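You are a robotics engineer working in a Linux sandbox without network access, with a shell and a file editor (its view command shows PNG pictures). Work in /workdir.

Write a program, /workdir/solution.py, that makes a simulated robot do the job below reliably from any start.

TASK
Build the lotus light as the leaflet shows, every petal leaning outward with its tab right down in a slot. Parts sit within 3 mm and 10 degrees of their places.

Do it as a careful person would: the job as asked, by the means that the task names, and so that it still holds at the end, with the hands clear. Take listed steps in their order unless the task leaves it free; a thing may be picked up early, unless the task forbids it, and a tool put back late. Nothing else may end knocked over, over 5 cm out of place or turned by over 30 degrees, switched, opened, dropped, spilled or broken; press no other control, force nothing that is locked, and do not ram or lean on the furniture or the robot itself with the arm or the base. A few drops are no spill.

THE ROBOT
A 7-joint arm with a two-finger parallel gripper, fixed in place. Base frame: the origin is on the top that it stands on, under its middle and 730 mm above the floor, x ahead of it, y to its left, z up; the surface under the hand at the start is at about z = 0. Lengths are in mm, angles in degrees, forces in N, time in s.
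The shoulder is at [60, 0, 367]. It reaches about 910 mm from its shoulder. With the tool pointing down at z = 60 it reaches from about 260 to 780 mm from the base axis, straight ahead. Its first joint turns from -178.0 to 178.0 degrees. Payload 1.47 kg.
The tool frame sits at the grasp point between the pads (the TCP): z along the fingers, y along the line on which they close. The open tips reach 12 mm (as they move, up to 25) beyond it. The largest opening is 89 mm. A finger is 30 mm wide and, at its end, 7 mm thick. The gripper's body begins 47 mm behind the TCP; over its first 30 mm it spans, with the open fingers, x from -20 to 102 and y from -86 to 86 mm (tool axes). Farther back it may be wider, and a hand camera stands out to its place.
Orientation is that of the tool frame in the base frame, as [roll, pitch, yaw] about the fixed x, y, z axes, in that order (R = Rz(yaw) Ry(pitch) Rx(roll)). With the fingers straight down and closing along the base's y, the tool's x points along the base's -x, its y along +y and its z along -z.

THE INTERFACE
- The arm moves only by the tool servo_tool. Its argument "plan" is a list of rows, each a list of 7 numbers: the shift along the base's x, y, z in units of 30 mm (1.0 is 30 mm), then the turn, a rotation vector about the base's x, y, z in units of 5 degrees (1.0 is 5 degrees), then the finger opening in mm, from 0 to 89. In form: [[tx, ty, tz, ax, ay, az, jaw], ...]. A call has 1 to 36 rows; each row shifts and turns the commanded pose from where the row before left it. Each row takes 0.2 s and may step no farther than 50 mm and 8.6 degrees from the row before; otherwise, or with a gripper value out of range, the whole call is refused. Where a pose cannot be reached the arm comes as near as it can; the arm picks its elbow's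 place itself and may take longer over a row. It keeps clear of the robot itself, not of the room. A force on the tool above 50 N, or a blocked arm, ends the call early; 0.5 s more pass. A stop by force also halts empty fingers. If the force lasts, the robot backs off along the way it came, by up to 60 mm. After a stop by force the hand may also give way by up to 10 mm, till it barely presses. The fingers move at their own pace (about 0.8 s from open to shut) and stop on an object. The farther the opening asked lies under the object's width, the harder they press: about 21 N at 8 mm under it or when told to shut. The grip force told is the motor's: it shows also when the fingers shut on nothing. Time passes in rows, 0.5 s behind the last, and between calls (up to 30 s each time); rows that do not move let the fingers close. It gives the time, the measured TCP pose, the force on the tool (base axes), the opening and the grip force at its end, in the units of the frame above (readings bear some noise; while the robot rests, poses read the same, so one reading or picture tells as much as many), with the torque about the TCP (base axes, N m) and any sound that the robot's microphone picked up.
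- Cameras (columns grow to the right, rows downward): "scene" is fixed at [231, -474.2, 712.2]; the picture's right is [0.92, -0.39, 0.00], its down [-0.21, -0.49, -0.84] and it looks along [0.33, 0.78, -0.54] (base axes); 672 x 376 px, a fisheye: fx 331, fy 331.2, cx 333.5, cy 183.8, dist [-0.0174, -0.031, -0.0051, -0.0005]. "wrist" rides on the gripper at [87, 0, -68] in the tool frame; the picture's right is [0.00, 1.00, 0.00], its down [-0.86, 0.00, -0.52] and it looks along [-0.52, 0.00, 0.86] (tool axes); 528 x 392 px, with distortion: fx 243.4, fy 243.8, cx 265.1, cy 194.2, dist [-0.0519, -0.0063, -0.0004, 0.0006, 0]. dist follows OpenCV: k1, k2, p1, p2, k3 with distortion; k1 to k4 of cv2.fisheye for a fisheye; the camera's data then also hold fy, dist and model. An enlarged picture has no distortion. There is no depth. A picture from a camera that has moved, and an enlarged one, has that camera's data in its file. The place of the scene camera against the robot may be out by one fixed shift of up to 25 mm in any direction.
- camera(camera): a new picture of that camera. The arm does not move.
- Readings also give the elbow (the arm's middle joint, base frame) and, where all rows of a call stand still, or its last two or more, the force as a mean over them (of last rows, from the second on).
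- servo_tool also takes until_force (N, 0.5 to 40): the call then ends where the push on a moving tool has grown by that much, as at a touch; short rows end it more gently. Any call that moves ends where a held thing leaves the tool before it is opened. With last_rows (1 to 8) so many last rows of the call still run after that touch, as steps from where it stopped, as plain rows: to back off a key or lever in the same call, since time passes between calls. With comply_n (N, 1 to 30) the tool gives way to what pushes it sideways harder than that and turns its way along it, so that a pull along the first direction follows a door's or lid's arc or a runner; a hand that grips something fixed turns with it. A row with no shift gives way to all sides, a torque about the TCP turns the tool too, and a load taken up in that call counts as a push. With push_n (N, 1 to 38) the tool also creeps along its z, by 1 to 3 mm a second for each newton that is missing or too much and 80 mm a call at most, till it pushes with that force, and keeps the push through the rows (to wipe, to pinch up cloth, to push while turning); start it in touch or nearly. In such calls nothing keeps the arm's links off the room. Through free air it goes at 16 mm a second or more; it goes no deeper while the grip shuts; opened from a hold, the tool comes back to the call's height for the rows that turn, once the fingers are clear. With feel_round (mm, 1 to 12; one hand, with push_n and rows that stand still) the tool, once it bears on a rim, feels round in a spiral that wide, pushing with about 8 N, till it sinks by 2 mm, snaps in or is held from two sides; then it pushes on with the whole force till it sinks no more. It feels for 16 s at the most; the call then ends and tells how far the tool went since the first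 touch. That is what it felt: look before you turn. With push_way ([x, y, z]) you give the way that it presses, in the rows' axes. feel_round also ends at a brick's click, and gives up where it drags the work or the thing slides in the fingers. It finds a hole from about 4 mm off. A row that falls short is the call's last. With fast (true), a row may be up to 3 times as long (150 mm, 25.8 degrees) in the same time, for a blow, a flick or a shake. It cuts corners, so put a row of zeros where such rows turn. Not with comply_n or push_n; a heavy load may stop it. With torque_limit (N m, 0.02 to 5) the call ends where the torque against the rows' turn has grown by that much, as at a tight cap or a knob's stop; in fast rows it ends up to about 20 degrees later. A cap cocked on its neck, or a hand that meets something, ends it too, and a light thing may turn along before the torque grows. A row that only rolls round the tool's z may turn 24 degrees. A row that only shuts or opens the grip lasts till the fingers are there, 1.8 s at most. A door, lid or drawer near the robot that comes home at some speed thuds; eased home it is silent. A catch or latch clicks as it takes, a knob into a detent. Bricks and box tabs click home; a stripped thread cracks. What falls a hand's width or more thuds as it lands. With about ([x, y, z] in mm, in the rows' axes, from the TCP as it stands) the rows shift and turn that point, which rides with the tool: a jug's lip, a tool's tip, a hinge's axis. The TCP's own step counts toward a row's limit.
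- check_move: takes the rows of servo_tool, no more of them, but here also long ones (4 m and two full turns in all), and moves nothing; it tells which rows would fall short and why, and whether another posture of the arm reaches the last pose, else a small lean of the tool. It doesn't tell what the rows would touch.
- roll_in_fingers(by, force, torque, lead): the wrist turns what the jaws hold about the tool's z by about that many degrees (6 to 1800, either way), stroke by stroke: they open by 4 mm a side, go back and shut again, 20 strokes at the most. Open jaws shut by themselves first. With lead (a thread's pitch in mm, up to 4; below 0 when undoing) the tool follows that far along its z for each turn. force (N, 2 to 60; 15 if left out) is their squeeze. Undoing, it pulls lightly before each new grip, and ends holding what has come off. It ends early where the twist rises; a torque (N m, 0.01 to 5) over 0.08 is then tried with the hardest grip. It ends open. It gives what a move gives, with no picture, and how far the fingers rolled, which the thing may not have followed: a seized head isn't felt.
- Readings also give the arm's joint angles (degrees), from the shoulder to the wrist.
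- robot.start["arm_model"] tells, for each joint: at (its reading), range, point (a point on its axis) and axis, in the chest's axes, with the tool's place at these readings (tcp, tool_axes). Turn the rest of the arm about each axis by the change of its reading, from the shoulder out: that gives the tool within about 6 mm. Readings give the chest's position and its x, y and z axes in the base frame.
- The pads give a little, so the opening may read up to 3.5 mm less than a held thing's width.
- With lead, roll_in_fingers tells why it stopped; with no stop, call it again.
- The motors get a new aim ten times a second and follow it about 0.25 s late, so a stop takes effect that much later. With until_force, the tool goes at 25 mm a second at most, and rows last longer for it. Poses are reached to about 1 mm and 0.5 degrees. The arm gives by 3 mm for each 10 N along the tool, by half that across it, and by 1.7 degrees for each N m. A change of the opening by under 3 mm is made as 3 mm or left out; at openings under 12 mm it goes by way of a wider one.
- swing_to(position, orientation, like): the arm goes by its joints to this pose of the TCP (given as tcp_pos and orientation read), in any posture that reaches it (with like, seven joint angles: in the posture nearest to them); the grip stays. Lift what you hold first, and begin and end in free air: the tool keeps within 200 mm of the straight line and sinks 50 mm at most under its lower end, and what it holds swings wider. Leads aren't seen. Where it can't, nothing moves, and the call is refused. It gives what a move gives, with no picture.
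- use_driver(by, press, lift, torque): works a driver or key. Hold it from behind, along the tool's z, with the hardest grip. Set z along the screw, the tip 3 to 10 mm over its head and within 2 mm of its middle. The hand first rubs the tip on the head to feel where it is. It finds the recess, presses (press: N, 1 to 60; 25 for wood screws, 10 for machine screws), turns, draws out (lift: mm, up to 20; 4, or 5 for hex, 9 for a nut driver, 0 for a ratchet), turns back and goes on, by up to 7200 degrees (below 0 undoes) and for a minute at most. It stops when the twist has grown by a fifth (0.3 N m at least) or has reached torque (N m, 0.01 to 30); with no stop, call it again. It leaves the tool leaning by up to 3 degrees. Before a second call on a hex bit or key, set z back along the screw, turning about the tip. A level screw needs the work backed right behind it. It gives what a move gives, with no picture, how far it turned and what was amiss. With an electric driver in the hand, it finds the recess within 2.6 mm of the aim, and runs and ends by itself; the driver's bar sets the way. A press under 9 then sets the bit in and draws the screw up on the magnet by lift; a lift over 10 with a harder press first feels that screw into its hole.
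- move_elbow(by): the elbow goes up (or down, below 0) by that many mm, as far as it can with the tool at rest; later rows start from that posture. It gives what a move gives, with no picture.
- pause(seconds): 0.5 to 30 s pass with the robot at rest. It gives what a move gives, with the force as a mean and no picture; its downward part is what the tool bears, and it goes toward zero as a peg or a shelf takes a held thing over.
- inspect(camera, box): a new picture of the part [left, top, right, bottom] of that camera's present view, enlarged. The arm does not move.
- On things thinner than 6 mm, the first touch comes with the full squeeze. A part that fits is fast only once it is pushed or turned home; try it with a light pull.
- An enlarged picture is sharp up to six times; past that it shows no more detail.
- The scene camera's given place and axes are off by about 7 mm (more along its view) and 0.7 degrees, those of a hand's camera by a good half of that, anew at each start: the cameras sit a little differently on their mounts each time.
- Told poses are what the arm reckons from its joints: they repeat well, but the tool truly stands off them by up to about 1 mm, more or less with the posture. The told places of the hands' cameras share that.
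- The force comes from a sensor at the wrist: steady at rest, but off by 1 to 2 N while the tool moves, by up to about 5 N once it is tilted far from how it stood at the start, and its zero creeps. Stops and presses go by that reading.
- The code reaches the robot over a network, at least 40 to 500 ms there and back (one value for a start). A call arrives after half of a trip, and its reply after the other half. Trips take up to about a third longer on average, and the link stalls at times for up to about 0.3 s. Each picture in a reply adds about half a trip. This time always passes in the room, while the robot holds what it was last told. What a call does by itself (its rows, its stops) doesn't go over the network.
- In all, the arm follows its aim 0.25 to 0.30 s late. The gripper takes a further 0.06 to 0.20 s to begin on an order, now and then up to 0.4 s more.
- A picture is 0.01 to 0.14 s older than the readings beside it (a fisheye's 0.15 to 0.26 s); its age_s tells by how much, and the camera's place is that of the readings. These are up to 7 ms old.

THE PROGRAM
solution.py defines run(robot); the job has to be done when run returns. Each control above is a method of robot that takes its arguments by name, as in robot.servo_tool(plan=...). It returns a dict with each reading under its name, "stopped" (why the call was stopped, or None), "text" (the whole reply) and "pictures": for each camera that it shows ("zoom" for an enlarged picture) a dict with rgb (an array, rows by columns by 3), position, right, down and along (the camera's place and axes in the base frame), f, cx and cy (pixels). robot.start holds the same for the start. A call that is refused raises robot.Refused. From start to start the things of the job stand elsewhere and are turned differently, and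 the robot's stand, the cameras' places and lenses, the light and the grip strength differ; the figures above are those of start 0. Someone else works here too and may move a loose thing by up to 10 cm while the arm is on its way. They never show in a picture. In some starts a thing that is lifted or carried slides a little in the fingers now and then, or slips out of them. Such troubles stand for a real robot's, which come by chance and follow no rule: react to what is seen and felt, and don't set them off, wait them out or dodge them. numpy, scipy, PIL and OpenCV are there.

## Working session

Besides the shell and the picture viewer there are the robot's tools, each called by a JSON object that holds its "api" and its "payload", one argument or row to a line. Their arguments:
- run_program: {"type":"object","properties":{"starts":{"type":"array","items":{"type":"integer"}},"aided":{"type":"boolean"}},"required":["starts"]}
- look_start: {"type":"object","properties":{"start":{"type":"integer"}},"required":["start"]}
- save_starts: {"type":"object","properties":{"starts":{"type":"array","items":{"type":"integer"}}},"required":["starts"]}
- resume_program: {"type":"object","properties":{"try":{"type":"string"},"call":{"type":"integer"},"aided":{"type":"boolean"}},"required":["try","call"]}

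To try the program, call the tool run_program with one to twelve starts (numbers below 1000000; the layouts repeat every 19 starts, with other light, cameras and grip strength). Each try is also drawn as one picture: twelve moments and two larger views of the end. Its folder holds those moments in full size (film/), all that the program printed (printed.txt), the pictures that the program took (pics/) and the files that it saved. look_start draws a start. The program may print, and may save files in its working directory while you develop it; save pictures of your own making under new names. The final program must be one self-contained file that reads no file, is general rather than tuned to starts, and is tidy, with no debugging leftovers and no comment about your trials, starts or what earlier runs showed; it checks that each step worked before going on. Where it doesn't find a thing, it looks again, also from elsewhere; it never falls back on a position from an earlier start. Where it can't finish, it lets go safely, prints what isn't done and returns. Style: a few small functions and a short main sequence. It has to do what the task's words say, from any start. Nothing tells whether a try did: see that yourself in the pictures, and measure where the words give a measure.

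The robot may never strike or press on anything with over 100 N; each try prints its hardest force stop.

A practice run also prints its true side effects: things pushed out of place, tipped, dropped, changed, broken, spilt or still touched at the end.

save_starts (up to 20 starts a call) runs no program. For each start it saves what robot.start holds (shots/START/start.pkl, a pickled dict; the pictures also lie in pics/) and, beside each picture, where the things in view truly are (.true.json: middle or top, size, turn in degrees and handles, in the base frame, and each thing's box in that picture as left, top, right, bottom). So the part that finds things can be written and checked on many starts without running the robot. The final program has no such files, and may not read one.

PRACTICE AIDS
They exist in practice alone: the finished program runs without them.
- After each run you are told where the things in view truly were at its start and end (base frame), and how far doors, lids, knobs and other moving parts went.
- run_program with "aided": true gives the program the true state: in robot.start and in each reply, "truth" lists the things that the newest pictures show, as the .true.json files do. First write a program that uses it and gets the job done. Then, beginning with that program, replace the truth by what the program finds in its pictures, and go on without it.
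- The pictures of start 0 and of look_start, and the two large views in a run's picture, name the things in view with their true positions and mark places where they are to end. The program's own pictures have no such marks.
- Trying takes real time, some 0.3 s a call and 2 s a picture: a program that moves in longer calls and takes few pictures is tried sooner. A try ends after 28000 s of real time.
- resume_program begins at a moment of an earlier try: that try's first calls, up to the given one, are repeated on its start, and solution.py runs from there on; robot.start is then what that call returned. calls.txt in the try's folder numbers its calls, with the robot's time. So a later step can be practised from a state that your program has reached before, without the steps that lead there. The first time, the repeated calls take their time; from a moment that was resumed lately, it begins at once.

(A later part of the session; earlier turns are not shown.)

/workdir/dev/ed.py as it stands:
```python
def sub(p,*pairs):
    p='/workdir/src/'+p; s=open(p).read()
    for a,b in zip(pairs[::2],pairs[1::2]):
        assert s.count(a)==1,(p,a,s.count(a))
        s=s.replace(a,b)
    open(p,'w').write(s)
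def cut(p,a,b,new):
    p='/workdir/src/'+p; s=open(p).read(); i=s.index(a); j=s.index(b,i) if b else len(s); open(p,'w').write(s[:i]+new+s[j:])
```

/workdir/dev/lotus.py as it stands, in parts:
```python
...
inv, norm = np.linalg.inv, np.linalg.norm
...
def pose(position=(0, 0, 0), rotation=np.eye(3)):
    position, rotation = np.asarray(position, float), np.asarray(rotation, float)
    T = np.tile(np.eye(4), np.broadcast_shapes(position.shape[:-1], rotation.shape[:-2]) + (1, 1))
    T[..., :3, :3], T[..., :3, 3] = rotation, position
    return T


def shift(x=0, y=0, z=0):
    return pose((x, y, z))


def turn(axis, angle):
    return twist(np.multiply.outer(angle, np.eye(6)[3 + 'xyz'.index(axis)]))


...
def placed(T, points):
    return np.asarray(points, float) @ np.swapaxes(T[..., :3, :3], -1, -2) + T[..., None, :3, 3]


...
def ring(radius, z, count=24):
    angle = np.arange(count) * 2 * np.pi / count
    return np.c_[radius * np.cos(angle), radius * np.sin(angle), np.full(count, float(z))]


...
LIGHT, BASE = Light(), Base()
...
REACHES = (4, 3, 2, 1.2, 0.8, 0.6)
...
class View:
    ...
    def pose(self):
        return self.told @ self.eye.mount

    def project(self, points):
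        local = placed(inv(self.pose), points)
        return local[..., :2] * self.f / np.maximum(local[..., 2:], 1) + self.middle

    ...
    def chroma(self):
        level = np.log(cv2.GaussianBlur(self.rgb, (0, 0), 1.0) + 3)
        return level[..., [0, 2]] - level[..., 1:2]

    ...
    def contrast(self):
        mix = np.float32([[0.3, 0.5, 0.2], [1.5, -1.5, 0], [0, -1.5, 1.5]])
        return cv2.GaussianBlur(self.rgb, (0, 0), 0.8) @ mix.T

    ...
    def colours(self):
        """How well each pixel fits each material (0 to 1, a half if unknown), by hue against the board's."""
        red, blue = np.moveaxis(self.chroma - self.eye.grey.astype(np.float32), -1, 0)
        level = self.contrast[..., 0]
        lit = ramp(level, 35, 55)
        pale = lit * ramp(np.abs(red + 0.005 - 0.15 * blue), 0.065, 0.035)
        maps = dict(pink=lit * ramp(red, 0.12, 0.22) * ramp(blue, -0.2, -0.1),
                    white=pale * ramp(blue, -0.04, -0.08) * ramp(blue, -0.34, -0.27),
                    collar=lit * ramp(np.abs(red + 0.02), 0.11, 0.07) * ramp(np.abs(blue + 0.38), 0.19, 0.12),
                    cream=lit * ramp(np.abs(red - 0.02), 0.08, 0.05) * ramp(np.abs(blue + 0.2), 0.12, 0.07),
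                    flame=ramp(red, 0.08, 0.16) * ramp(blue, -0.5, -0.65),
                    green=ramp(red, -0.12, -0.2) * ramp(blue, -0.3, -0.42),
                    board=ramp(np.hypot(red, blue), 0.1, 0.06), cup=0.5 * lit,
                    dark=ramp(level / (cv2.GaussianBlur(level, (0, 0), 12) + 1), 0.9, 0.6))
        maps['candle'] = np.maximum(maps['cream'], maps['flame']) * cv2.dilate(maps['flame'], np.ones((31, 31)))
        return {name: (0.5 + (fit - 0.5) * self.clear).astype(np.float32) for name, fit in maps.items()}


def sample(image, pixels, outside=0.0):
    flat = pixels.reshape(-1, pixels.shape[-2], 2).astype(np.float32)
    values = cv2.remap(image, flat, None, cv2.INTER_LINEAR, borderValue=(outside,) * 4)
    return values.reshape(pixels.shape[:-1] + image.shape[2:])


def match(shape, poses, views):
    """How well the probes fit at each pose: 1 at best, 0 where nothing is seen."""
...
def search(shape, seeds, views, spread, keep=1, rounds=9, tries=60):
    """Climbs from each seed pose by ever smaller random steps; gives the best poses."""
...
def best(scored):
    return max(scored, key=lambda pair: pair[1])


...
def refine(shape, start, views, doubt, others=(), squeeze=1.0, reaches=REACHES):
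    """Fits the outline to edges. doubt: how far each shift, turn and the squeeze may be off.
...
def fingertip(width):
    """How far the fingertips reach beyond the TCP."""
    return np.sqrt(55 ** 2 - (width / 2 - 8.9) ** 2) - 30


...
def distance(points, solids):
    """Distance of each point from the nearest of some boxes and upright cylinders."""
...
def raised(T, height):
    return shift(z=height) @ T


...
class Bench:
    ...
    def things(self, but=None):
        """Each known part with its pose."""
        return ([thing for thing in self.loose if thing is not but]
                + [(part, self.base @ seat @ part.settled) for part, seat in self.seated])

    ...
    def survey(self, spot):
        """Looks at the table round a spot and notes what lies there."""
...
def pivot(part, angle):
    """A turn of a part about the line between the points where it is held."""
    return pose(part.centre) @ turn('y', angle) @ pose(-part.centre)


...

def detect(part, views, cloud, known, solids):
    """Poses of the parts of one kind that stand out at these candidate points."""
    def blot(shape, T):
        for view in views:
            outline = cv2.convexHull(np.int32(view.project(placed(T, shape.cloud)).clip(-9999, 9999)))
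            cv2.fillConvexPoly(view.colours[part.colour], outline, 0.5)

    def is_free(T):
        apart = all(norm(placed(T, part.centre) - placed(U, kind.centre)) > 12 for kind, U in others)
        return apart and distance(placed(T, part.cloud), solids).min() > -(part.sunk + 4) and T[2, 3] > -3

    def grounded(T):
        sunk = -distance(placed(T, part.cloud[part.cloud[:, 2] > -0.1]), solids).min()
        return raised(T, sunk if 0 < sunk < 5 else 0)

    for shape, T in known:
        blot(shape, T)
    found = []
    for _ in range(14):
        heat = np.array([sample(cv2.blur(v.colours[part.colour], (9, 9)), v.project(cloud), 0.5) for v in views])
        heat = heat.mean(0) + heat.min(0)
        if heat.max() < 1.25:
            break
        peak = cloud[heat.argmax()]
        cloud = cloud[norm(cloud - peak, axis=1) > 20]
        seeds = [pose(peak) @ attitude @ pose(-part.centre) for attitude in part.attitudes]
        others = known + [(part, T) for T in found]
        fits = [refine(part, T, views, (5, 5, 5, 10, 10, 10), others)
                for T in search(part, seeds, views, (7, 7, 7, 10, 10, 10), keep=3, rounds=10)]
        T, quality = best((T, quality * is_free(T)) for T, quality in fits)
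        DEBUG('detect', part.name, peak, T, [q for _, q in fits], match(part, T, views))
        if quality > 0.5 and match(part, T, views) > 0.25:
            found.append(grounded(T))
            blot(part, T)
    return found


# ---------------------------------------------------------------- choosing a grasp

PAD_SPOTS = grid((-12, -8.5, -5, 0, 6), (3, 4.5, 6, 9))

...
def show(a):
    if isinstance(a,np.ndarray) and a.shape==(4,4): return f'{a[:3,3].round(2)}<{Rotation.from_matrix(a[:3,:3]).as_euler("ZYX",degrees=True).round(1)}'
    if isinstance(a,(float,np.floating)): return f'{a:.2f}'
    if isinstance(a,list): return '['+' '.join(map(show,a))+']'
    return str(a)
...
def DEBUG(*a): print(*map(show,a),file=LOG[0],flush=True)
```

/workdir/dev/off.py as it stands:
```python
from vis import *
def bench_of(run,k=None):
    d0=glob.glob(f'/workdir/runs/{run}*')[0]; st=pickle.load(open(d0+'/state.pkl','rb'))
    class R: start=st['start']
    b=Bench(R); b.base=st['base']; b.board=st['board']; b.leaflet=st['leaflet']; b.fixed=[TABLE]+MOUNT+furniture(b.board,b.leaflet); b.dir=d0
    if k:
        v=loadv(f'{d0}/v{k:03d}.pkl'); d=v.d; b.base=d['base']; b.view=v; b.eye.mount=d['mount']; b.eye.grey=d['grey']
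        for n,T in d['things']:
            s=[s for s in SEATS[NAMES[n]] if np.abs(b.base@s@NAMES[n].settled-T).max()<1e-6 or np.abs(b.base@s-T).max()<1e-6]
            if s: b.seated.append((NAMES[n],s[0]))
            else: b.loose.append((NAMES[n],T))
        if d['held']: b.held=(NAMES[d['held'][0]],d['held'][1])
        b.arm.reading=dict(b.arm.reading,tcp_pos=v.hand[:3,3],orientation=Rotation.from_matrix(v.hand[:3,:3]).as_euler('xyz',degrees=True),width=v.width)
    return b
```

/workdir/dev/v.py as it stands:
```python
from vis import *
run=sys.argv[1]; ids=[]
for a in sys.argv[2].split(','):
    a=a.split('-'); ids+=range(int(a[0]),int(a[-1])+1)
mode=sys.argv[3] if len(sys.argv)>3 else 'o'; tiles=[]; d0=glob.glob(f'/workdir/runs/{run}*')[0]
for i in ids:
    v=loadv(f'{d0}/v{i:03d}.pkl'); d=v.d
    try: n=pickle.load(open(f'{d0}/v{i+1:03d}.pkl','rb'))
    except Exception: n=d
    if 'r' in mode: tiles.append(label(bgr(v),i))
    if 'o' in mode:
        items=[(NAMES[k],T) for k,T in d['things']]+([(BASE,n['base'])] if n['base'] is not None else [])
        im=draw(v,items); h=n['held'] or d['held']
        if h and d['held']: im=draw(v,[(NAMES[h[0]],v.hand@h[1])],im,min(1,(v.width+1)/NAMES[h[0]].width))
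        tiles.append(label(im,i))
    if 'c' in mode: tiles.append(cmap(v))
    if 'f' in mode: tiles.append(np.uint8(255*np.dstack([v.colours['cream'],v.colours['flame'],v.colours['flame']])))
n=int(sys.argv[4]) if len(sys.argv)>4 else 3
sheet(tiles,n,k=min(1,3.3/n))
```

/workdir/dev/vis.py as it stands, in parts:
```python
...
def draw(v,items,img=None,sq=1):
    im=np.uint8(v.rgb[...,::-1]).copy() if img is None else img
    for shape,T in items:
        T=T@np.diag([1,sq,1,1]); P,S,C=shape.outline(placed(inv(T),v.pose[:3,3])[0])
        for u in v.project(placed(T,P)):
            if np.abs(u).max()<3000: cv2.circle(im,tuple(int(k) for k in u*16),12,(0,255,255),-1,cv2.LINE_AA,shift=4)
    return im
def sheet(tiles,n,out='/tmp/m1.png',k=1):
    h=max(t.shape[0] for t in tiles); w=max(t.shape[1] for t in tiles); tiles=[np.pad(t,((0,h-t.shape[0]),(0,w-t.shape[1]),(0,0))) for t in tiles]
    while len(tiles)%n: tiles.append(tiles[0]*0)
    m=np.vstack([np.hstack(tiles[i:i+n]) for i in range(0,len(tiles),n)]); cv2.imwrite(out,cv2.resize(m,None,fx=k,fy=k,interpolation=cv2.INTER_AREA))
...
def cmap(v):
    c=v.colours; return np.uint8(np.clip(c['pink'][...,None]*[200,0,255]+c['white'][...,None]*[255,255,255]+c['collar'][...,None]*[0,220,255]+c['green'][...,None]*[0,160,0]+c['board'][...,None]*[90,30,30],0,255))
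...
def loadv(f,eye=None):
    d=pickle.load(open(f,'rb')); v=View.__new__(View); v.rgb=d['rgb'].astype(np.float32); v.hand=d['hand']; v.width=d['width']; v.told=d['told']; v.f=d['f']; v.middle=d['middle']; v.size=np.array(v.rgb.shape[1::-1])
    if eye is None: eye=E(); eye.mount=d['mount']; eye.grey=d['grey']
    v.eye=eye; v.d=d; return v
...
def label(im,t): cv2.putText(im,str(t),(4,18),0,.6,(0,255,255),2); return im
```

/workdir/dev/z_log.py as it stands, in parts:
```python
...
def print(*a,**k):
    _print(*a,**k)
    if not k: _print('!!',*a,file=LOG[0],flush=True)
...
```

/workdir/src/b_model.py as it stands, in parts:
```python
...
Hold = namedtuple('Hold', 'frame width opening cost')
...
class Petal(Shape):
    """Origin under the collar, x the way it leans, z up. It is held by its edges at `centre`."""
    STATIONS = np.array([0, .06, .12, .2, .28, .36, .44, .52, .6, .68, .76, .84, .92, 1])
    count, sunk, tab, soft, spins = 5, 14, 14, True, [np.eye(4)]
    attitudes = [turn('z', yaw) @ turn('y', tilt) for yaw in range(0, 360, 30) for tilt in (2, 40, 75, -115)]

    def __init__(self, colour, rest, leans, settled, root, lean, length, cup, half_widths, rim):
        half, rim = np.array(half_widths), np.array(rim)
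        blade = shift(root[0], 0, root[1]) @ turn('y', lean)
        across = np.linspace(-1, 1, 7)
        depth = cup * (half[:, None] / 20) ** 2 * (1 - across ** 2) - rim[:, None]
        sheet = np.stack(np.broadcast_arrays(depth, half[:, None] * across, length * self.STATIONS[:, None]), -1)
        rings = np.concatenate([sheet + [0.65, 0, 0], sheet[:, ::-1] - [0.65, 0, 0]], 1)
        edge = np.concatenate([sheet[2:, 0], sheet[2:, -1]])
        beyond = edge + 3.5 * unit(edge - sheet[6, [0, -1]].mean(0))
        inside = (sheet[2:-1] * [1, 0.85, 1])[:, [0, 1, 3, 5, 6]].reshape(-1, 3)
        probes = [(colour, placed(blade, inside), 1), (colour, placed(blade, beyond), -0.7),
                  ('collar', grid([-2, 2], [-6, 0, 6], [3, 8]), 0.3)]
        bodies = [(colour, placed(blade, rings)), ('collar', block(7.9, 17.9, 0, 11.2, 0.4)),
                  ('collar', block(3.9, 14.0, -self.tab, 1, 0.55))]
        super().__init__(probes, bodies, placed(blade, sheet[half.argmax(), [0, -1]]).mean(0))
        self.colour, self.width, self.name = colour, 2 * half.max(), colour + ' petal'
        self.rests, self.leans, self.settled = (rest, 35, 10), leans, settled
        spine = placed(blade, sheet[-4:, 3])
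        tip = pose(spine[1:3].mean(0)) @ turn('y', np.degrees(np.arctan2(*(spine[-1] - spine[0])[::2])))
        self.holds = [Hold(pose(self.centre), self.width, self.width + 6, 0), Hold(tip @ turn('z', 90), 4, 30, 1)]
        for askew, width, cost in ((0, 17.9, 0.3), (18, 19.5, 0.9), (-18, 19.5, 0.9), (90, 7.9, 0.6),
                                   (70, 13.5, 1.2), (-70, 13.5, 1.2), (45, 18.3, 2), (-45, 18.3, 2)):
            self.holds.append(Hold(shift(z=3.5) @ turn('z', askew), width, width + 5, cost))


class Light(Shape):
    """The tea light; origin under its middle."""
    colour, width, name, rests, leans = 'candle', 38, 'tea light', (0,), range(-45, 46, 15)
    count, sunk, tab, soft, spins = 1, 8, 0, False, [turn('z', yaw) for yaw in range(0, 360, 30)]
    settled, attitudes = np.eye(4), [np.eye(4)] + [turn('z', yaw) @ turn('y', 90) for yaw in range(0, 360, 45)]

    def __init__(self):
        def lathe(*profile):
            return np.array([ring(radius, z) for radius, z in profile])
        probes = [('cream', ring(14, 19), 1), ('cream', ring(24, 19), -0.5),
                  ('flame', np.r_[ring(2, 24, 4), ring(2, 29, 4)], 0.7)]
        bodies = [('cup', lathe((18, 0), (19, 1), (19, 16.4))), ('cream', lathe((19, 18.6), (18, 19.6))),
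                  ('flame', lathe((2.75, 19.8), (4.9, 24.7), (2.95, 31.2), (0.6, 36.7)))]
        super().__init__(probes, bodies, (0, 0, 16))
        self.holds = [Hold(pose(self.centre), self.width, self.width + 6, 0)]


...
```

View /tmp/m1.png

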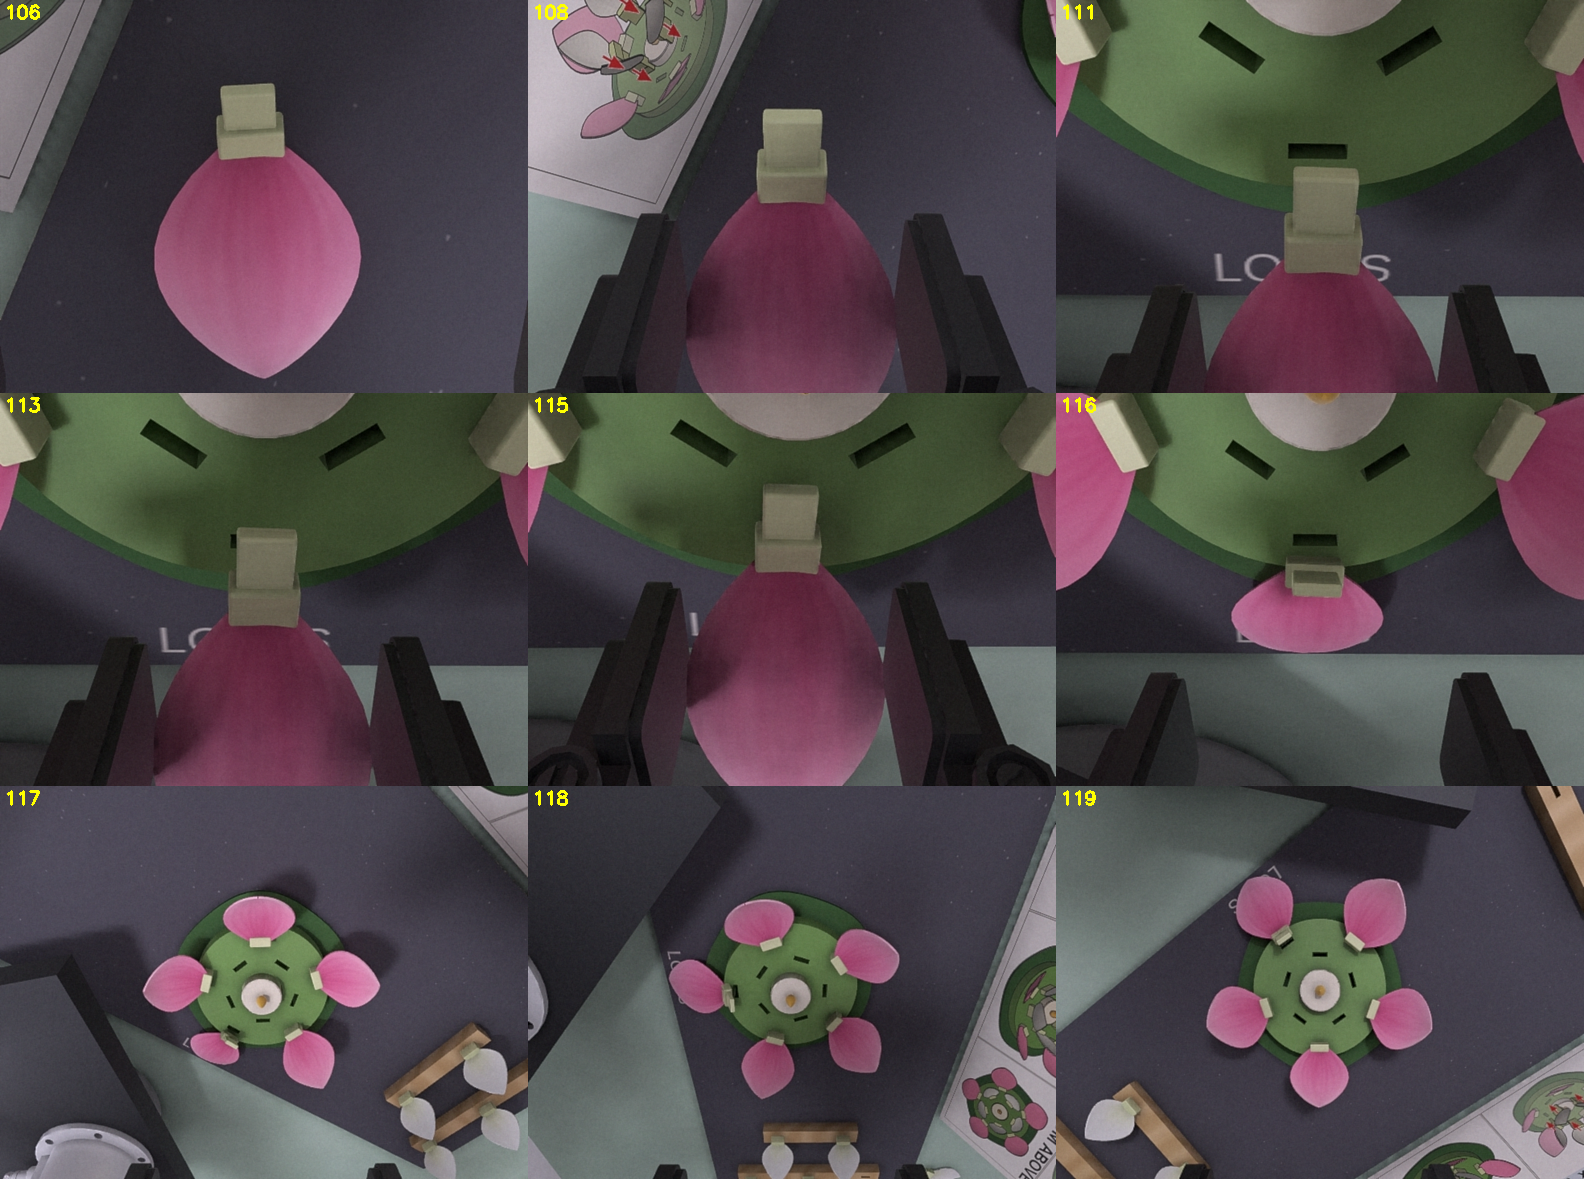

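```bash
cd /workdir/dev && cat vis.py | head -50; cat t27.py; cat > t29.py <<'E'
from off import *
import lotus
b=bench_of('031_start12',108); v=b.view; part,before=b.held; hand=v.hand; width=v.width
squeeze=width/part.width; others=[(BASE,b.base)]+b.things()
def fit(start, doubt=(5, 1, 5, 4, 8, 4, 0.003), reaches=REACHES):
    T,q=refine(part,start,[v],doubt,others,squeeze,reaches); return T,q
res=[]
for a in range(-48,49,4):
  for dx,dz in ((0,0),(5,0),(-5,0),(0,5),(0,-5)):
    T,q=fit(fit(hand@shift(dx,0,dz)@before@pivot(part,a))[0]); res.append((q,a,dx,dz,T))
res.sort(key=lambda r:-r[0])
for q,a,dx,dz,T in res[:8]: print(round(q,2),a,dx,dz,show(inv(hand@before)@T),placed(inv(hand)@T,part.centre)[0],fingertip(width))
sheet([draw(v,[(part,T)],None,squeeze) for q,a,dx,dz,T in res[:1]]+[draw(v,[(part,hand@before)],None,squeeze)],2)
E
python t29.py
```

```text
import sys,glob,pickle,time; sys.path.insert(0,'/workdir/dev')
from lotus import *
np.set_printoptions(precision=2,suppress=True,linewidth=180)
def load(fs,eye=None):
    ps=[pickle.load(open(f,'rb')) for f in fs]; eye=eye or Eye(ps[0],ps[0]['tcp']); return [View(p,p['tcp'],eye) for p in ps],ps
def draw(v,items,img=None,sq=1):
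    im=np.uint8(v.rgb[...,::-1]).copy() if img is None else img
    for shape,T in items:
        T=T@np.diag([1,sq,1,1]); P,S,C=shape.outline(placed(inv(T),v.pose[:3,3])[0])
        for u in v.project(placed(T,P)):
            if np.abs(u).max()<3000: cv2.circle(im,tuple(int(k) for k in u*16),12,(0,255,255),-1,cv2.LINE_AA,shift=4)
    return im
def sheet(tiles,n,out='/tmp/m1.png',k=1):
    h=max(t.shape[0] for t in tiles); w=max(t.shape[1] for t in tiles); tiles=[np.pad(t,((0,h-t.shape[0]),(0,w-t.shape[1]),(0,0))) for t in tiles]
    while len(tiles)%n: tiles.append(tiles[0]*0)
    m=np.vstack([np.hstack(tiles[i:i+n]) for i in range(0,len(tiles),n)]); cv2.imwrite(out,cv2.resize(m,None,fx=k,fy=k,interpolation=cv2.INTER_AREA))
def grey(views):
    c=np.concatenate([v.chroma[(v.contrast[...,0]>35)&(v.contrast[...,0]<85)] for v in views]); H,a,b=np.histogram2d(c[:,0],c[:,1],bins=40,range=[[-.02,.18],[-.05,.3]]); i,j=np.unravel_index(H.argmax(),H.shape); return np.array([a[i]+.0025,b[j]+.004])
def cmap(v):
    c=v.colours; return np.uint8(np.clip(c['pink'][...,None]*[200,0,255]+c['white'][...,None]*[255,255,255]+c['collar'][...,None]*[0,220,255]+c['green'][...,None]*[0,160,0]+c['board'][...,None]*[90,30,30],0,255))
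def ang(T): return Rotation.from_matrix(T[:3,:3]).as_euler('ZYX',degrees=True)
NAMES={p.name:p for p in (PINK,WHITE,LIGHT)}
class E: pass
def loadv(f,eye=None):
    d=pickle.load(open(f,'rb')); v=View.__new__(View); v.rgb=d['rgb'].astype(np.float32); v.hand=d['hand']; v.width=d['width']; v.told=d['told']; v.f=d['f']; v.middle=d['middle']; v.size=np.array(v.rgb.shape[1::-1])
    if eye is None: eye=E(); eye.mount=d['mount']; eye.grey=d['grey']
    v.eye=eye; v.d=d; return v
def run_views(run):
    fs=sorted(glob.glob(f'/workdir/runs/{run}*/v*.pkl')); e=loadv(fs[-1]).eye; return [loadv(f,e) for f in fs]
def dots(v,P,im,c=(0,255,255)):
    for u in v.project(P):
        if np.abs(u).max()<3000: cv2.circle(im,tuple(int(k) for k in u*16),16,c,-1,cv2.LINE_AA,shift=4)
    return im
def bgr(v): return np.uint8(v.rgb[...,::-1]).copy()
def label(im,t): cv2.putText(im,str(t),(4,18),0,.6,(0,255,255),2); return im
from off import *
import lotus,re; Q=[0]
def dbg(*a):
    if a[0]=='  held': Q[0]=a[2]
lotus.DEBUG=dbg
cases=[]
for d in sorted(glob.glob('/workdir/runs/030_start*')):
    L=open(d+'/log.txt').read().split('\n')
    for i,l in enumerate(L[:-2]):
        if l.startswith('photo') and L[i+1].startswith('  held') and L[i+2].startswith('place') and 'True 0' in L[i+2] and float(L[i+1].split()[-3])>.8: cases.append((d.split('/')[-1],int(l.split()[1])))
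rng=np.random.default_rng(int(sys.argv[1])); sc=float(sys.argv[2]); bad=0; n=0; t0=time.process_time()
for run,k in cases:
    b=bench_of(run,k); part,H=b.held; v=b.view; b.photo=lambda *a:v
    b.measure_held(); H=b.held[1]; q0=Q[0]
    e=rng.normal(size=6)*[4,0,4,3,15,3]*sc
    if part is LIGHT: e*=[1,1,.5,0,.5,1]
    b.held=part,H@pose(part.centre)@twist(e)@pose(-part.centre)
    try: b.measure_held(); o=inv(H)@b.held[1]; err=norm(placed(o,(0,0,-part.tab))[0]-(0,0,-part.tab))
    except Trouble: err=-1; o=np.eye(4)
    n+=1
    if err>1.2 or err<0: bad+=1; print(run,k,part.name,e.round(0),show(o),round(err,1),round(q0,2),round(Q[0],2))
print(bad,n,(time.process_time()-t0)/n)
0.69 -20 0 5 [-1.21 -0.21 -0.79]<[-1.9 -0.6 -2.9] [-11.43   0.37  17.92] 22.9991509365952
0.69 -12 -5 0 [-1.21 -0.2  -0.79]<[-1.8 -0.6 -2.8] [-11.42   0.37  17.91] 22.9991509365952
0.68 -20 5 0 [-1.33  1.2  -0.66]<[ 1.3 -0.8  3.7] [-11.22  -0.01  17.69] 22.9991509365952
0.66 0 0 5 [-1.22  0.3  -0.7 ]<[-0.8 -0.3 -0.5] [-11.53   0.23  17.92] 22.9991509365952
0.66 -4 5 0 [-1.22  0.29 -0.71]<[-0.8 -0.3 -0.5] [-11.52   0.22  17.92] 22.9991509365952
0.66 -12 0 -5 [-1.21  0.34 -0.71]<[-0.7 -0.3 -0.4] [-11.52   0.22  17.92] 22.9991509365952
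0.65 -24 5 0 [-1.18  0.76 -0.8 ]<[-0.2 -0.6  1.2] [-11.43   0.12  17.91] 22.9991509365952
0.65 -16 0 5 [-1.21  0.32 -0.71]<[-0.8 -0.3 -0.4] [-11.52   0.22  17.92] 22.9991509365952
```

View /tmp/m1.png

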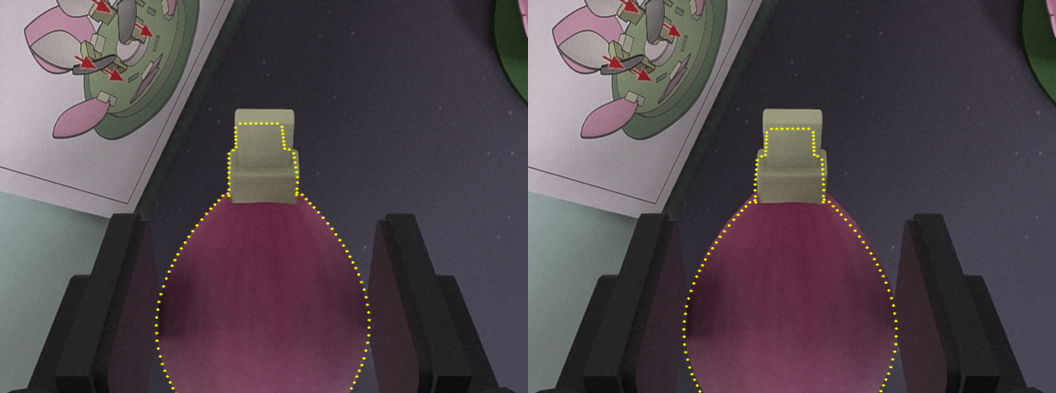

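```bash
cd /workdir && grep -n "" runs/031_start14/log.txt | sed -n 14,50p | cut -c1-200; grep -n "" runs/031_start18/log.txt | sed -n 14,62p | grep -v "SWING False" | cut -c1-160
```

```text
14:detect tea light [ 405.63 -187.93   24.  ] [ 417.56 -193.21    6.4 ]<[-4.2 -0.3 -1.1] [0.79 0.16 0.18] 0.91
15:detect white petal [ 258.63 -411.93   24.  ] [ 269.06 -380.55   22.86]<[-89.1   1.6   0.3] [0.67 0.79 0.67] 0.97
16:detect white petal [ 349.63 -397.93   39.  ] [ 359.04 -380.32   22.8 ]<[-89.6   1.9   0.3] [0.79 0.79 0.80] 0.97
17:detect white petal [ 545.63 -327.93   69.  ] [ 570.96 -324.23   99.06]<[-171.7  -24.3  161.4] [0.37 0.29 0.33] 0.12
18:survey [ 383.63 -209.93   25.  ] [[tea light [ 94.07 -42.72   6.4 ]<[-4.3 -0.3 -1.1]] [white petal [ -54.93 -229.65   22.86]<[-89.3   1.6   0.3]] [white petal [  35.05 -229.67   22.8 ]<[-89.7   1.9
19:PICK tea light [ 94.07 -42.72   6.4 ]<[-4.3 -0.3 -1.1] hold 0 [-5.    0.   18.06]<[0. 0. 0.] lean 1.10 2.80
20:  reach True [   4.   30.  -43.  110. -154.  -50.  -48.]
21:photo 13 61.80 [ 412.4 -191.9  190. ]<[ 175.8    0.4 -179.1]
22:  seen [0.1  0.57 0.8 ]<[-0.   0.1  1. ] 0.84
23:photo 14 63.20 [ 412.5 -192.4   85.8]<[ 175.9    0.  -179.9]
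24:  seen [-0.07  0.38  0.56]<[0.1 0.  1.1] 0.86
25:  closed 37.80 24.10 [0.00 -0.10 0.00]
26:  load 0.21
27:  grip 28.00 37.80 23.30
28:photo 15 76.30 [ 412.1 -191.7  189.6]<[ 176.     0.1 -179.9]
29:  held [-0.51 -0.15  0.34]<[-3.7  3.7  0.5] 0.50 37.80 23.30
30:SWING False [-131.  -17.   84.  143. -149.  -40.  -75.] [ -61.    7.   17.  126. -150.  -45.  -63.] [ -61.    7.   17.  126. -150.  -45.  -63.] None
31:SWING False [ -97.   -5.   52.  135. -150.  -42.  -69.] [ -61.    7.   17.  126. -150.  -45.  -63.] [ -86.   -3.   41.  134. -150.  -42.  -68.] the held thing left the tool; the commanded pose is n
32:  reach True [-131.  -17.   84.  143. -149.  -40.  -75.]
33:  grip 28.00 28.10 0.10
34:!! Looking again: the tea light is not in the fingers.
35:photo 16 90.20 [369.6 -93.  329. ]<[ 35.2  14.9 179.9]
36:photo 17 92.00 [288.7 -50.7 328.1]<[ 90.1  15.  179.8]
37:photo 18 95.50 [ 274.9 -139.3  343.5]<[ 145.2    0.  -179.9]
38:  base [-0.05  0.09  0.63]<[0.1 0.  0. ] 0.93
39:detect white petal [450.59 -85.76  54.  ] [492.89 -89.62  28.39]<[-162.2   36.1   24.7] [0.30 0.37 0.31] 0.23
40:detect white petal [478.59 -85.76   9.  ] [499.63 -98.36   7.27]<[-170.2   34.8   19.4] [0.44 0.46 0.44] 0.30
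41:detect white petal [471.59 -99.76  24.  ] [500.15 -98.76   7.52]<[-173.8   36.5   17.4] [0.44 0.44 0.37] 0.32
42:detect white petal [ 485.59 -106.76    9.  ] [507.99 -91.28  -0.17]<[-168.9   42.8    6.9] [0.43 0.38 0.46] 0.29
43:detect white petal [464.59 -85.76  39.  ] [504.92 -90.27  11.5 ]<[-154.1   45.    19.3] [0.44 0.48 0.44] 0.29
44:survey [ 288.59 -149.76   25.  ] [[white petal [ -54.95 -230.63   22.86]<[-89.3   1.6   0.3]] [white petal [  35.03 -230.59   22.8 ]<[-89.7   1.9   0.3]]]
45:photo 19 100.80 [ 465.3 -153.3  328.7]<[ 35.3  15.  179.9]
46:photo 20 102.70 [ 383.9 -110.8  329. ]<[ 90.   14.9 180. ]
47:photo 21 104.90 [ 302.5 -152.5  328.5]<[ 145.1   14.8 -180. ]
48:detect white petal [ 468.66 -103.68   24.  ] [486.7  -93.99 -13.03]<[-166.1   10.     4.9] [0.32 0.30 0.30] 0.49
49:detect white petal [468.66 -82.68  24.  ] [486.7  -93.75 -13.02]<[-165.7    9.9    4.7] [0.32 0.30 0.32] 0.49
50:detect white petal [482.66 -89.68   9.  ] [503.88 -91.16   7.17]<[-162.6   44.1   11.4] [0.32 0.38 0.37] 0.47
14:detect tea light [407.76  72.33  24.  ] [417.62  66.13   6.14]<[ 7.8  0.1 -2.1] [0.65 0.23 0.20] 0.83
15:detect white petal [ 253.76 -116.67   24.  ] [267.75 -77.87  22.66]<[-90.3   2.5   0.5] [0.73 0.73 0.64] 0.92
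16:detect white petal [344.76 -88.67  54.  ] [357.36 -78.69  22.42]<[-90.6   2.8   0.1] [0.74 0.75 0.74] 0.95
17:detect white petal [ 498.76 -137.67   24.  ] [ 478.21 -169.28   10.75]<[24.1 76.9  5.6] [0.80 0.58 0.80] 0.81
18:detect white petal [547.76 -39.67  69.  ] [573.11 -42.44  95.94]<[  60.4   51.9 -132.2] [0.31 0.34 0.34] 0.16
19:detect white petal [533.76 -39.67  54.  ] [539.25 -56.17   3.43]<[ 62.3 -10.   -0.9] [0.52 0.30 0.32] 0.04
20:detect white petal [554.76 -53.67  54.  ] [530.72 -45.18  15.83]<[49.9 -9.5 13.4] [0.45 0.48 0.35] 0.09
21:detect white petal [519.76 -32.67  39.  ] [527.26 -45.26   8.6 ]<[ 50.2 -10.   13.5] [0.31 0.45 0.32] 0.03
22:detect white petal [155.76  65.33  69.  ] [152.3   28.52  73.77]<[ 30.1  53.4 -60.5] [0.26 0.29 0.24] 0.22
23:survey [385.76  92.33  25.  ] [[tea light [ 93.73 -84.99   6.65]<[ 8.2  0.1 -2.1]] [white petal [ -55.04 -230.12   22.66]<[-89.9   2.5   0.5]] [white petal [
24:PICK tea light [ 93.73 -84.99   6.65]<[ 8.2  0.1 -2.1] hold 0 [-5.    0.   18.06]<[0. 0. 0.] lean 2.08 3.91
25:  reach True [  88.  -28.  -78.  147.  -42.   48. -145.]
26:photo 13 63.10 [412.3  66.9 190.3]<[-172.5   -0.2 -178. ]
27:  seen [0.46 0.04 0.77]<[-0.1 -0.5  1.8] 0.82
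28:photo 14 64.70 [412.7  65.4  85.9]<[-172.6    0.4 -179.6]
29:  seen [-0.34 -0.1   0.35]<[-0.  -0.5  2. ] 0.85
30:  closed 37.70 22.20 [0.10 -0.20 0.80]
31:  load 0.18
32:  grip 28.00 37.70 22.90
33:photo 15 78.80 [412.   65.8 189.7]<[-172.4    0.4 -179.7]
34:  held [-0.27  0.1  -0.17]<[-2.4  4.1  0.3] 0.50 37.70 22.90
37:  reach True [135. -17. -86. 143. 147. -41.  73.]
38:  grip 28.00 37.40 27.50
39:photo 16 90.50 [281.7 150.9 189.7]<[-178.     4.  -179.2]
40:  held [ 2.05  0.04 -1.1 ]<[ 0.6 -3.4 -1.3] 0.48 37.40 27.50
41:!! Looking again: the tea light could not be made out in the fingers.
44:photo 17 99.40 [499.9 122.9 328.3]<[ 34.4  15.2 179.9]
45:photo 18 101.40 [418.3 166.4 328.5]<[ 89.5  15.  180. ]
46:photo 19 103.60 [335.6 124.6 328.2]<[144.7  15.1 180. ]
47:detect white petal [ 348.62 -107.87   39.  ] [357.68 -78.84  22.72]<[-90.3   2.5   0.3] [0.74 0.74 0.74] 0.95
48:detect white petal [565.62 -58.87  69.  ] [589.07 -77.68  78.22]<[-156.4  -39.3   98. ] [0.28 0.28 0.37] 0.22
49:detect white petal [572.62 -79.87  54.  ] [568.81 -68.04  53.54]<[ 58.3  -2.  -12.7] [0.37 0.26 0.23] 0.20
50:detect white petal [544.62 -37.87  69.  ] [587.89 -75.62  81.6 ]<[-158.6  -38.5  101.1] [0.39 0.25 0.31] 0.20
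51:detect white petal [523.62 -37.87  39.  ] [538.19 -55.61  -0.72]<[ 64.1 -11.1  -1.9] [0.51 0.41 0.30] 0.04
52:detect white petal [551.62 -51.87  54.  ] [591.66 -81.29  70.26]<[ 84.1  39.9 -54.5] [0.29 0.27 0.24] 0.29
53:detect white petal [ 327.62 -163.87   69.  ] [ 311.71 -179.72   22.1 ]<[-90.7  -2.1  -1. ] [0.65 0.65 0.44] 0.50
54:detect white petal [ 579.62 -100.87   39.  ] [611.48 -82.91  92.11]<[-161.4  -22.8  163.8] [0.24 0.25 0.21] 0.17
55:detect white petal [593.62 -86.87  69.  ] [590.9  -81.92  62.85]<[ 89.3  35.8 -45. ] [0.27 0.25 0.24] 0.27
56:detect white petal [ 614.62 -135.87   24.  ] [ 654.48 -149.39   41.  ]<[ 78.3  60.9 -96. ] [0.35 0.33 0.36] 0.19
57:detect white petal [ 635.62 -163.87    9.  ] [ 672.31 -184.89   13.4 ]<[ 89.9  51.4 -74.8] [0.35 0.38 0.27] 0.20
58:detect white petal [ 614.62 -114.87   54.  ] [ 641.94 -159.66   41.6 ]<[-168.   -31.4  127.5] [0.35 0.32 0.29] 0.17
59:detect white petal [ 628.62 -142.87   39.  ] [ 647.96 -172.12   30.09]<[178.  -40.  134.3] [0.31 0.30 0.28] 0.22
60:detect white petal [ 600.62 -114.87   39.  ] [ 648.89 -141.17   42.2 ]<[ 83.6  61.4 -87.4] [0.34 0.22 0.31] 0.19
61:survey [417.62  66.13  25.  ] [[white petal [ -54.88 -229.49   22.66]<[-89.9   2.5   0.5]] [white petal [ 156.31 -319.23   10.75]<[24.6 76.9  5.6]] [white pe
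62:  reach True [  35.  -29.    1.  170.   -4.   36. -143.]
```

```bash
cd /workdir && python dev/v.py 031_start14 15-21 r 4
```

```text
(no output)
```

View /tmp/m1.png

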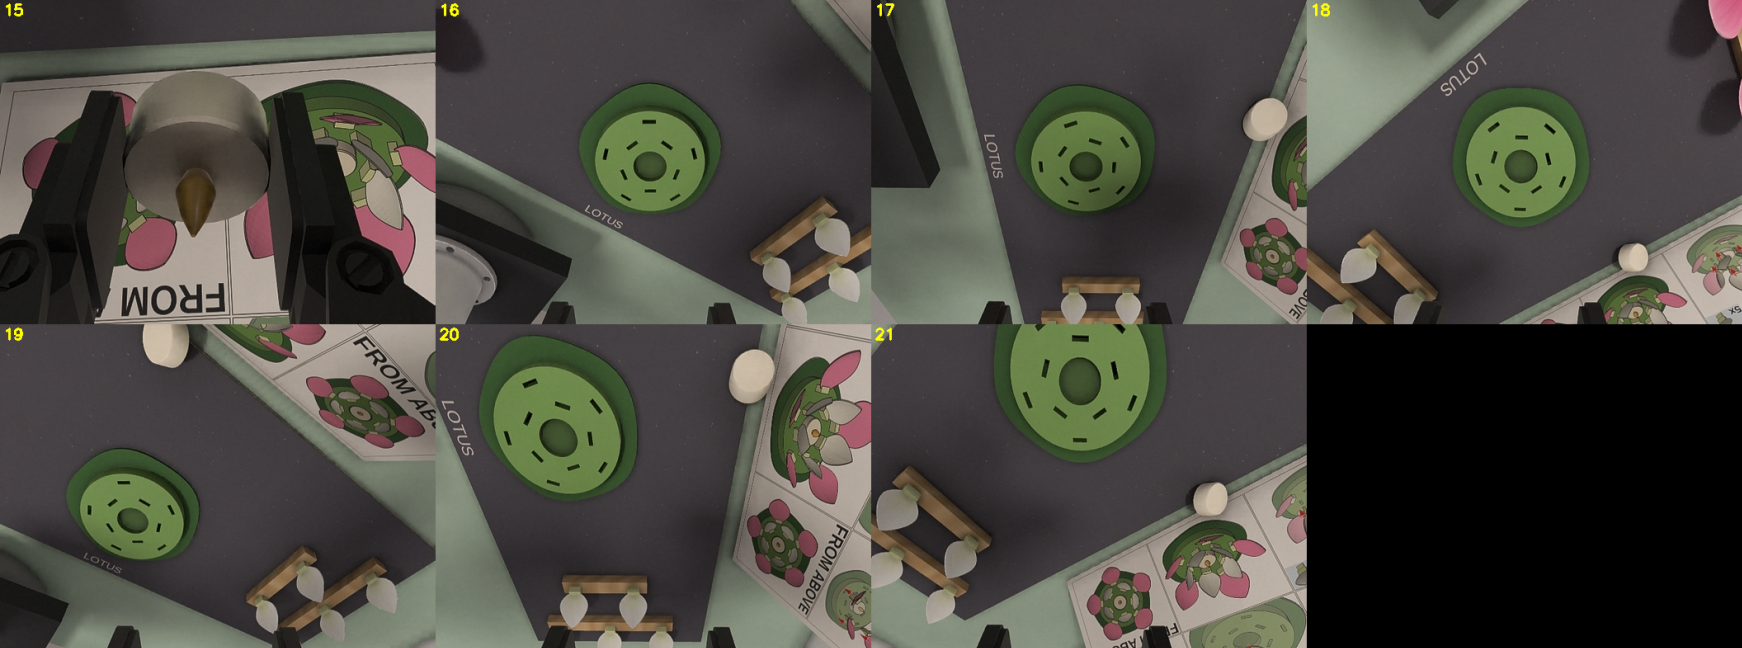

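```bash
cd /workdir && cp -r src src_v031 && cd dev && cat > e40.py <<'E'
from ed import *
# ---- models
sub('b_model.py',
"""    count, sunk, tab, soft, spins = 5, 14, 14, True, [np.eye(4)]
    attitudes = [turn('z', yaw) @ turn('y', tilt) for yaw in range(0, 360, 30) for tilt in (2, 40, 75, -115)]
""","""    count, sunk, tab, soft, spins = 5, 14, 14, True, [np.eye(4)]
""",
"""        self.rests, self.leans, self.settled = (rest, 35, 10), leans, settled
""","""        self.rests, self.leans, self.settled = ((rest, 35, 10), (145 - lean, 163 - lean)), leans, settled
        self.overturned = pose(self.centre) @ turn('y', lean) @ turn('z', 180) @ turn('y', -lean) @ pose(-self.centre)
        self.attitudes = [turn('z', yaw) @ attitude for yaw in range(0, 360, 30)
                          for attitude in (*turn('y', [2, 40, 75, -70 - lean, 140]), *turn('x', [-65, 65]))]
""",
"""            self.holds.append(Hold(shift(z=3.5) @ turn('z', askew), width, width + 5, cost))
""","""            self.holds.append(Hold(shift(z=3.5) @ turn('z', askew), width, width + 5, cost))
        self.holds.append(Hold(shift(z=-7), 14, 24, 0.3))
""",
"""    colour, width, name, rests, leans = 'candle', 38, 'tea light', (0,), range(-45, 46, 15)
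""","""    colour, width, name, rests, leans = 'candle', 38, 'tea light', ((0, 20, 40), (90,)), range(-30, 31, 15)
""",
"""    settled, attitudes = np.eye(4), [np.eye(4)] + [turn('z', yaw) @ turn('y', 90) for yaw in range(0, 360, 45)]
""","""    settled, overturned = shift(z=0.4), shift(z=19.6) @ turn('y', 180)
    attitudes = [np.eye(4)] + [turn('z', yaw) @ turn('y', tilt) for yaw in range(0, 360, 30) for tilt in (40, 90, 140)]
""",
"""        probes = [('cream', ring(14, 19), 1), ('cream', ring(24, 19), -0.5),
                  ('flame', np.r_[ring(2, 24, 4), ring(2, 29, 4)], 0.7)]
""","""        probes = [('cream', np.r_[ring(16, 2), ring(16, 18)], 1), ('cream', ring(25, 10), -0.5),
                  ('flame', np.r_[ring(2, 24, 4), ring(2, 29, 4)], 0.3)]
""")
sub('c_vision.py',
"""        maps['candle'] = np.maximum(maps['cream'], maps['flame']) * cv2.dilate(maps['flame'], np.ones((31, 31)))
""","""        near_flame = cv2.dilate(maps['flame'], np.ones((31, 31)))
        maps['candle'] = np.maximum(maps['cream'], maps['flame']) * (0.8 + 0.2 * near_flame)
""")
cut('e_job.py','def detect(',None,'''def detect(part, views, cloud, known, solids):
    """Poses of the parts of one kind that stand out at these candidate points."""
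    def blot(shape, T):
        for view in views:
            outline = cv2.convexHull(np.int32(view.project(placed(T, shape.cloud)).clip(-9999, 9999)))
            cv2.fillConvexPoly(view.colours[part.colour], outline, 0.5)

    def buried(T):
        """How deep the part would be in the solids; the tab of an upright one may be in a slot."""
        body = part.cloud[(part.cloud[:, 2] > -0.1) | (T[2, 2] < 0.9)]
        return -distance(placed(T, body), solids).min()

    def fit(start):
        T, quality = refine(part, start, views, (5, 5, 5, 10, 10, 10), others)
        apart = all(norm(placed(T, part.centre) - placed(U, kind.centre)) > 12 for kind, U in others)
        return T, quality * (apart and -40 < buried(T) < 5 + part.sunk - part.tab)

    for shape, T in known:
        blot(shape, T)
    found = []
    for _ in range(14):
        heat = np.array([sample(cv2.blur(v.colours[part.colour], (9, 9)), v.project(cloud), 0.5) for v in views])
        heat = heat.mean(0) + heat.min(0)
        if heat.max() < 1.25:
            break
        peak = cloud[heat.argmax()]
        cloud = cloud[norm(cloud - peak, axis=1) > 20]
        seeds = [pose(peak) @ attitude @ pose(-part.centre) for attitude in part.attitudes]
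        others = known + [(part, T) for T in found]
        seeds = search(part, seeds, views, (7, 7, 7, 10, 10, 10), keep=3, rounds=11)
        if match(part, seeds[0], views) < 0.25:
            continue
        fits = [fit(T) for T in (*seeds, seeds[0] @ part.overturned)]
        fits += [fit(best(fits)[0] @ change) for change in (part.overturned, pivot(part, -10), pivot(part, 10))]
        T, quality = best(fits)
        DEBUG('detect', part.name, peak, T, [q for _, q in fits], match(part, T, views), buried(T))
        if quality > 0.5 and match(part, T, views) > 0.25:
            found.append(raised(T, buried(T) if 0 < buried(T) < 5 else 0))
            blot(part, T)
    return found
''')
E
python e40.py && ./build.sh && cat > t30.py <<'E'
from off import *
import lotus
def dbg(*a):
    if a[0] in('detect',): print(*map(show,a))
lotus.DEBUG=dbg
run=sys.argv[1]; k=int(sys.argv[2]); n=int(sys.argv[3]) if len(sys.argv)>3 else 3
b=bench_of(run,k); views=[loadv(f'{b.dir}/v{i:03d}.pkl',b.eye) for i in range(k,k+n)]
b.look=lambda *a,**k:views; b.held=None
t0=time.process_time(); b.survey(views[0].d['point']); print('time',time.process_time()-t0)
for p,T in b.loose: print(p.name,show(T))
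sheet([label(draw(v,b.things()),i) for i,v in enumerate(views)],3)
E
python t30.py 031_start14 16; python t30.py 031_start14 19
```

```text
detect white petal [450.59 -85.76  54.  ] [456.24 -82.25  68.86]<[ 175.    29.4 -168.7] [0.28 0.00 0.29 0.22 0.34 0.29 0.26] 0.26 -0.23
detect white petal [478.59 -85.76   9.  ] [ 497.32 -101.25   -5.93]<[156.5  31.   -0.3] [0.00 0.00 0.00 0.00 0.00 0.00 0.00] 0.30 18.68
detect white petal [471.59 -99.76  24.  ] [499.25 -99.53   6.4 ]<[-178.6   36.    14.8] [0.00 0.00 0.00 0.00 0.00 0.00 0.00] 0.34 9.56
detect white petal [ 485.59 -106.76    9.  ] [ 497.5  -101.13   -2.12]<[168.8  32.2   7.1] [0.00 0.00 0.00 0.00 0.00 0.00 0.00] 0.33 15.24
detect white petal [464.59 -85.76  39.  ] [ 498.31 -100.28    3.71]<[177.4  34.4  12.6] [0.00 0.00 0.00 0.00 0.00 0.00 0.00] 0.35 9.42
time 2.778882509
white petal [ 269.06 -380.55   22.86]<[-89.1   1.6   0.3]
white petal [ 359.04 -380.32   22.8 ]<[-89.6   1.9   0.3]
detect tea light [ 468.66 -103.68   24.  ] [474.33 -94.7   33.9 ]<[ -16.8  -12.5 -164.9] [0.43 0.43 0.43 0.56 0.44 0.56 0.55] 0.49 2.87
time 0.7178932299999999
white petal [ 269.06 -380.55   22.86]<[-89.1   1.6   0.3]
white petal [ 359.04 -380.32   22.8 ]<[-89.6   1.9   0.3]
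tea light [474.33 -94.7   36.77]<[ -16.8  -12.5 -164.9]
```

```bash
cd /workdir/dev && cat >> t30.py <<'E'
if len(sys.argv)>4:
    P=np.array(eval(sys.argv[4]),float); tiles=[]
    for v in views:
        u=v.project(P[None])[0].round().astype(int); h=50
        def crop(im): return cv2.resize(np.pad(im,((200,200),(200,200),(0,0)))[u[1]+200-h:u[1]+200+h,u[0]+200-h:u[0]+200+h],None,fx=3,fy=3,interpolation=cv2.INTER_CUBIC)
        v.__dict__.pop('colours',None)
        tiles+=[crop(bgr(v)),crop(draw(v,b.loose)),crop(cmap(v)),crop(np.uint8(255*np.dstack([v.colours['cream'],v.colours['flame'],v.colours['flame']])))]
        x,y=u.clip(0,v.size-1); print(v.chroma[y,x]-v.eye.grey,v.contrast[y,x,0])
    sheet(tiles,4)
E
python t30.py 031_start14 19 3 "(478,-99,20)"; grep -i -A12 "truly" ../runs/031_start14/printed.txt | head
```

```text
detect tea light [ 468.66 -103.68   24.  ] [474.33 -94.7   33.9 ]<[ -16.8  -12.5 -164.9] [0.43 0.43 0.43 0.56 0.44 0.56 0.55] 0.49 2.87
time 0.7477485500000001
white petal [ 269.06 -380.55   22.86]<[-89.1   1.6   0.3]
white petal [ 359.04 -380.32   22.8 ]<[-89.6   1.9   0.3]
tea light [474.33 -94.7   36.77]<[ -16.8  -12.5 -164.9]
[ 0.   -0.17] 172.70946
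[ 0.   -0.16] 183.43086
[-0.   -0.16] 173.32446
```

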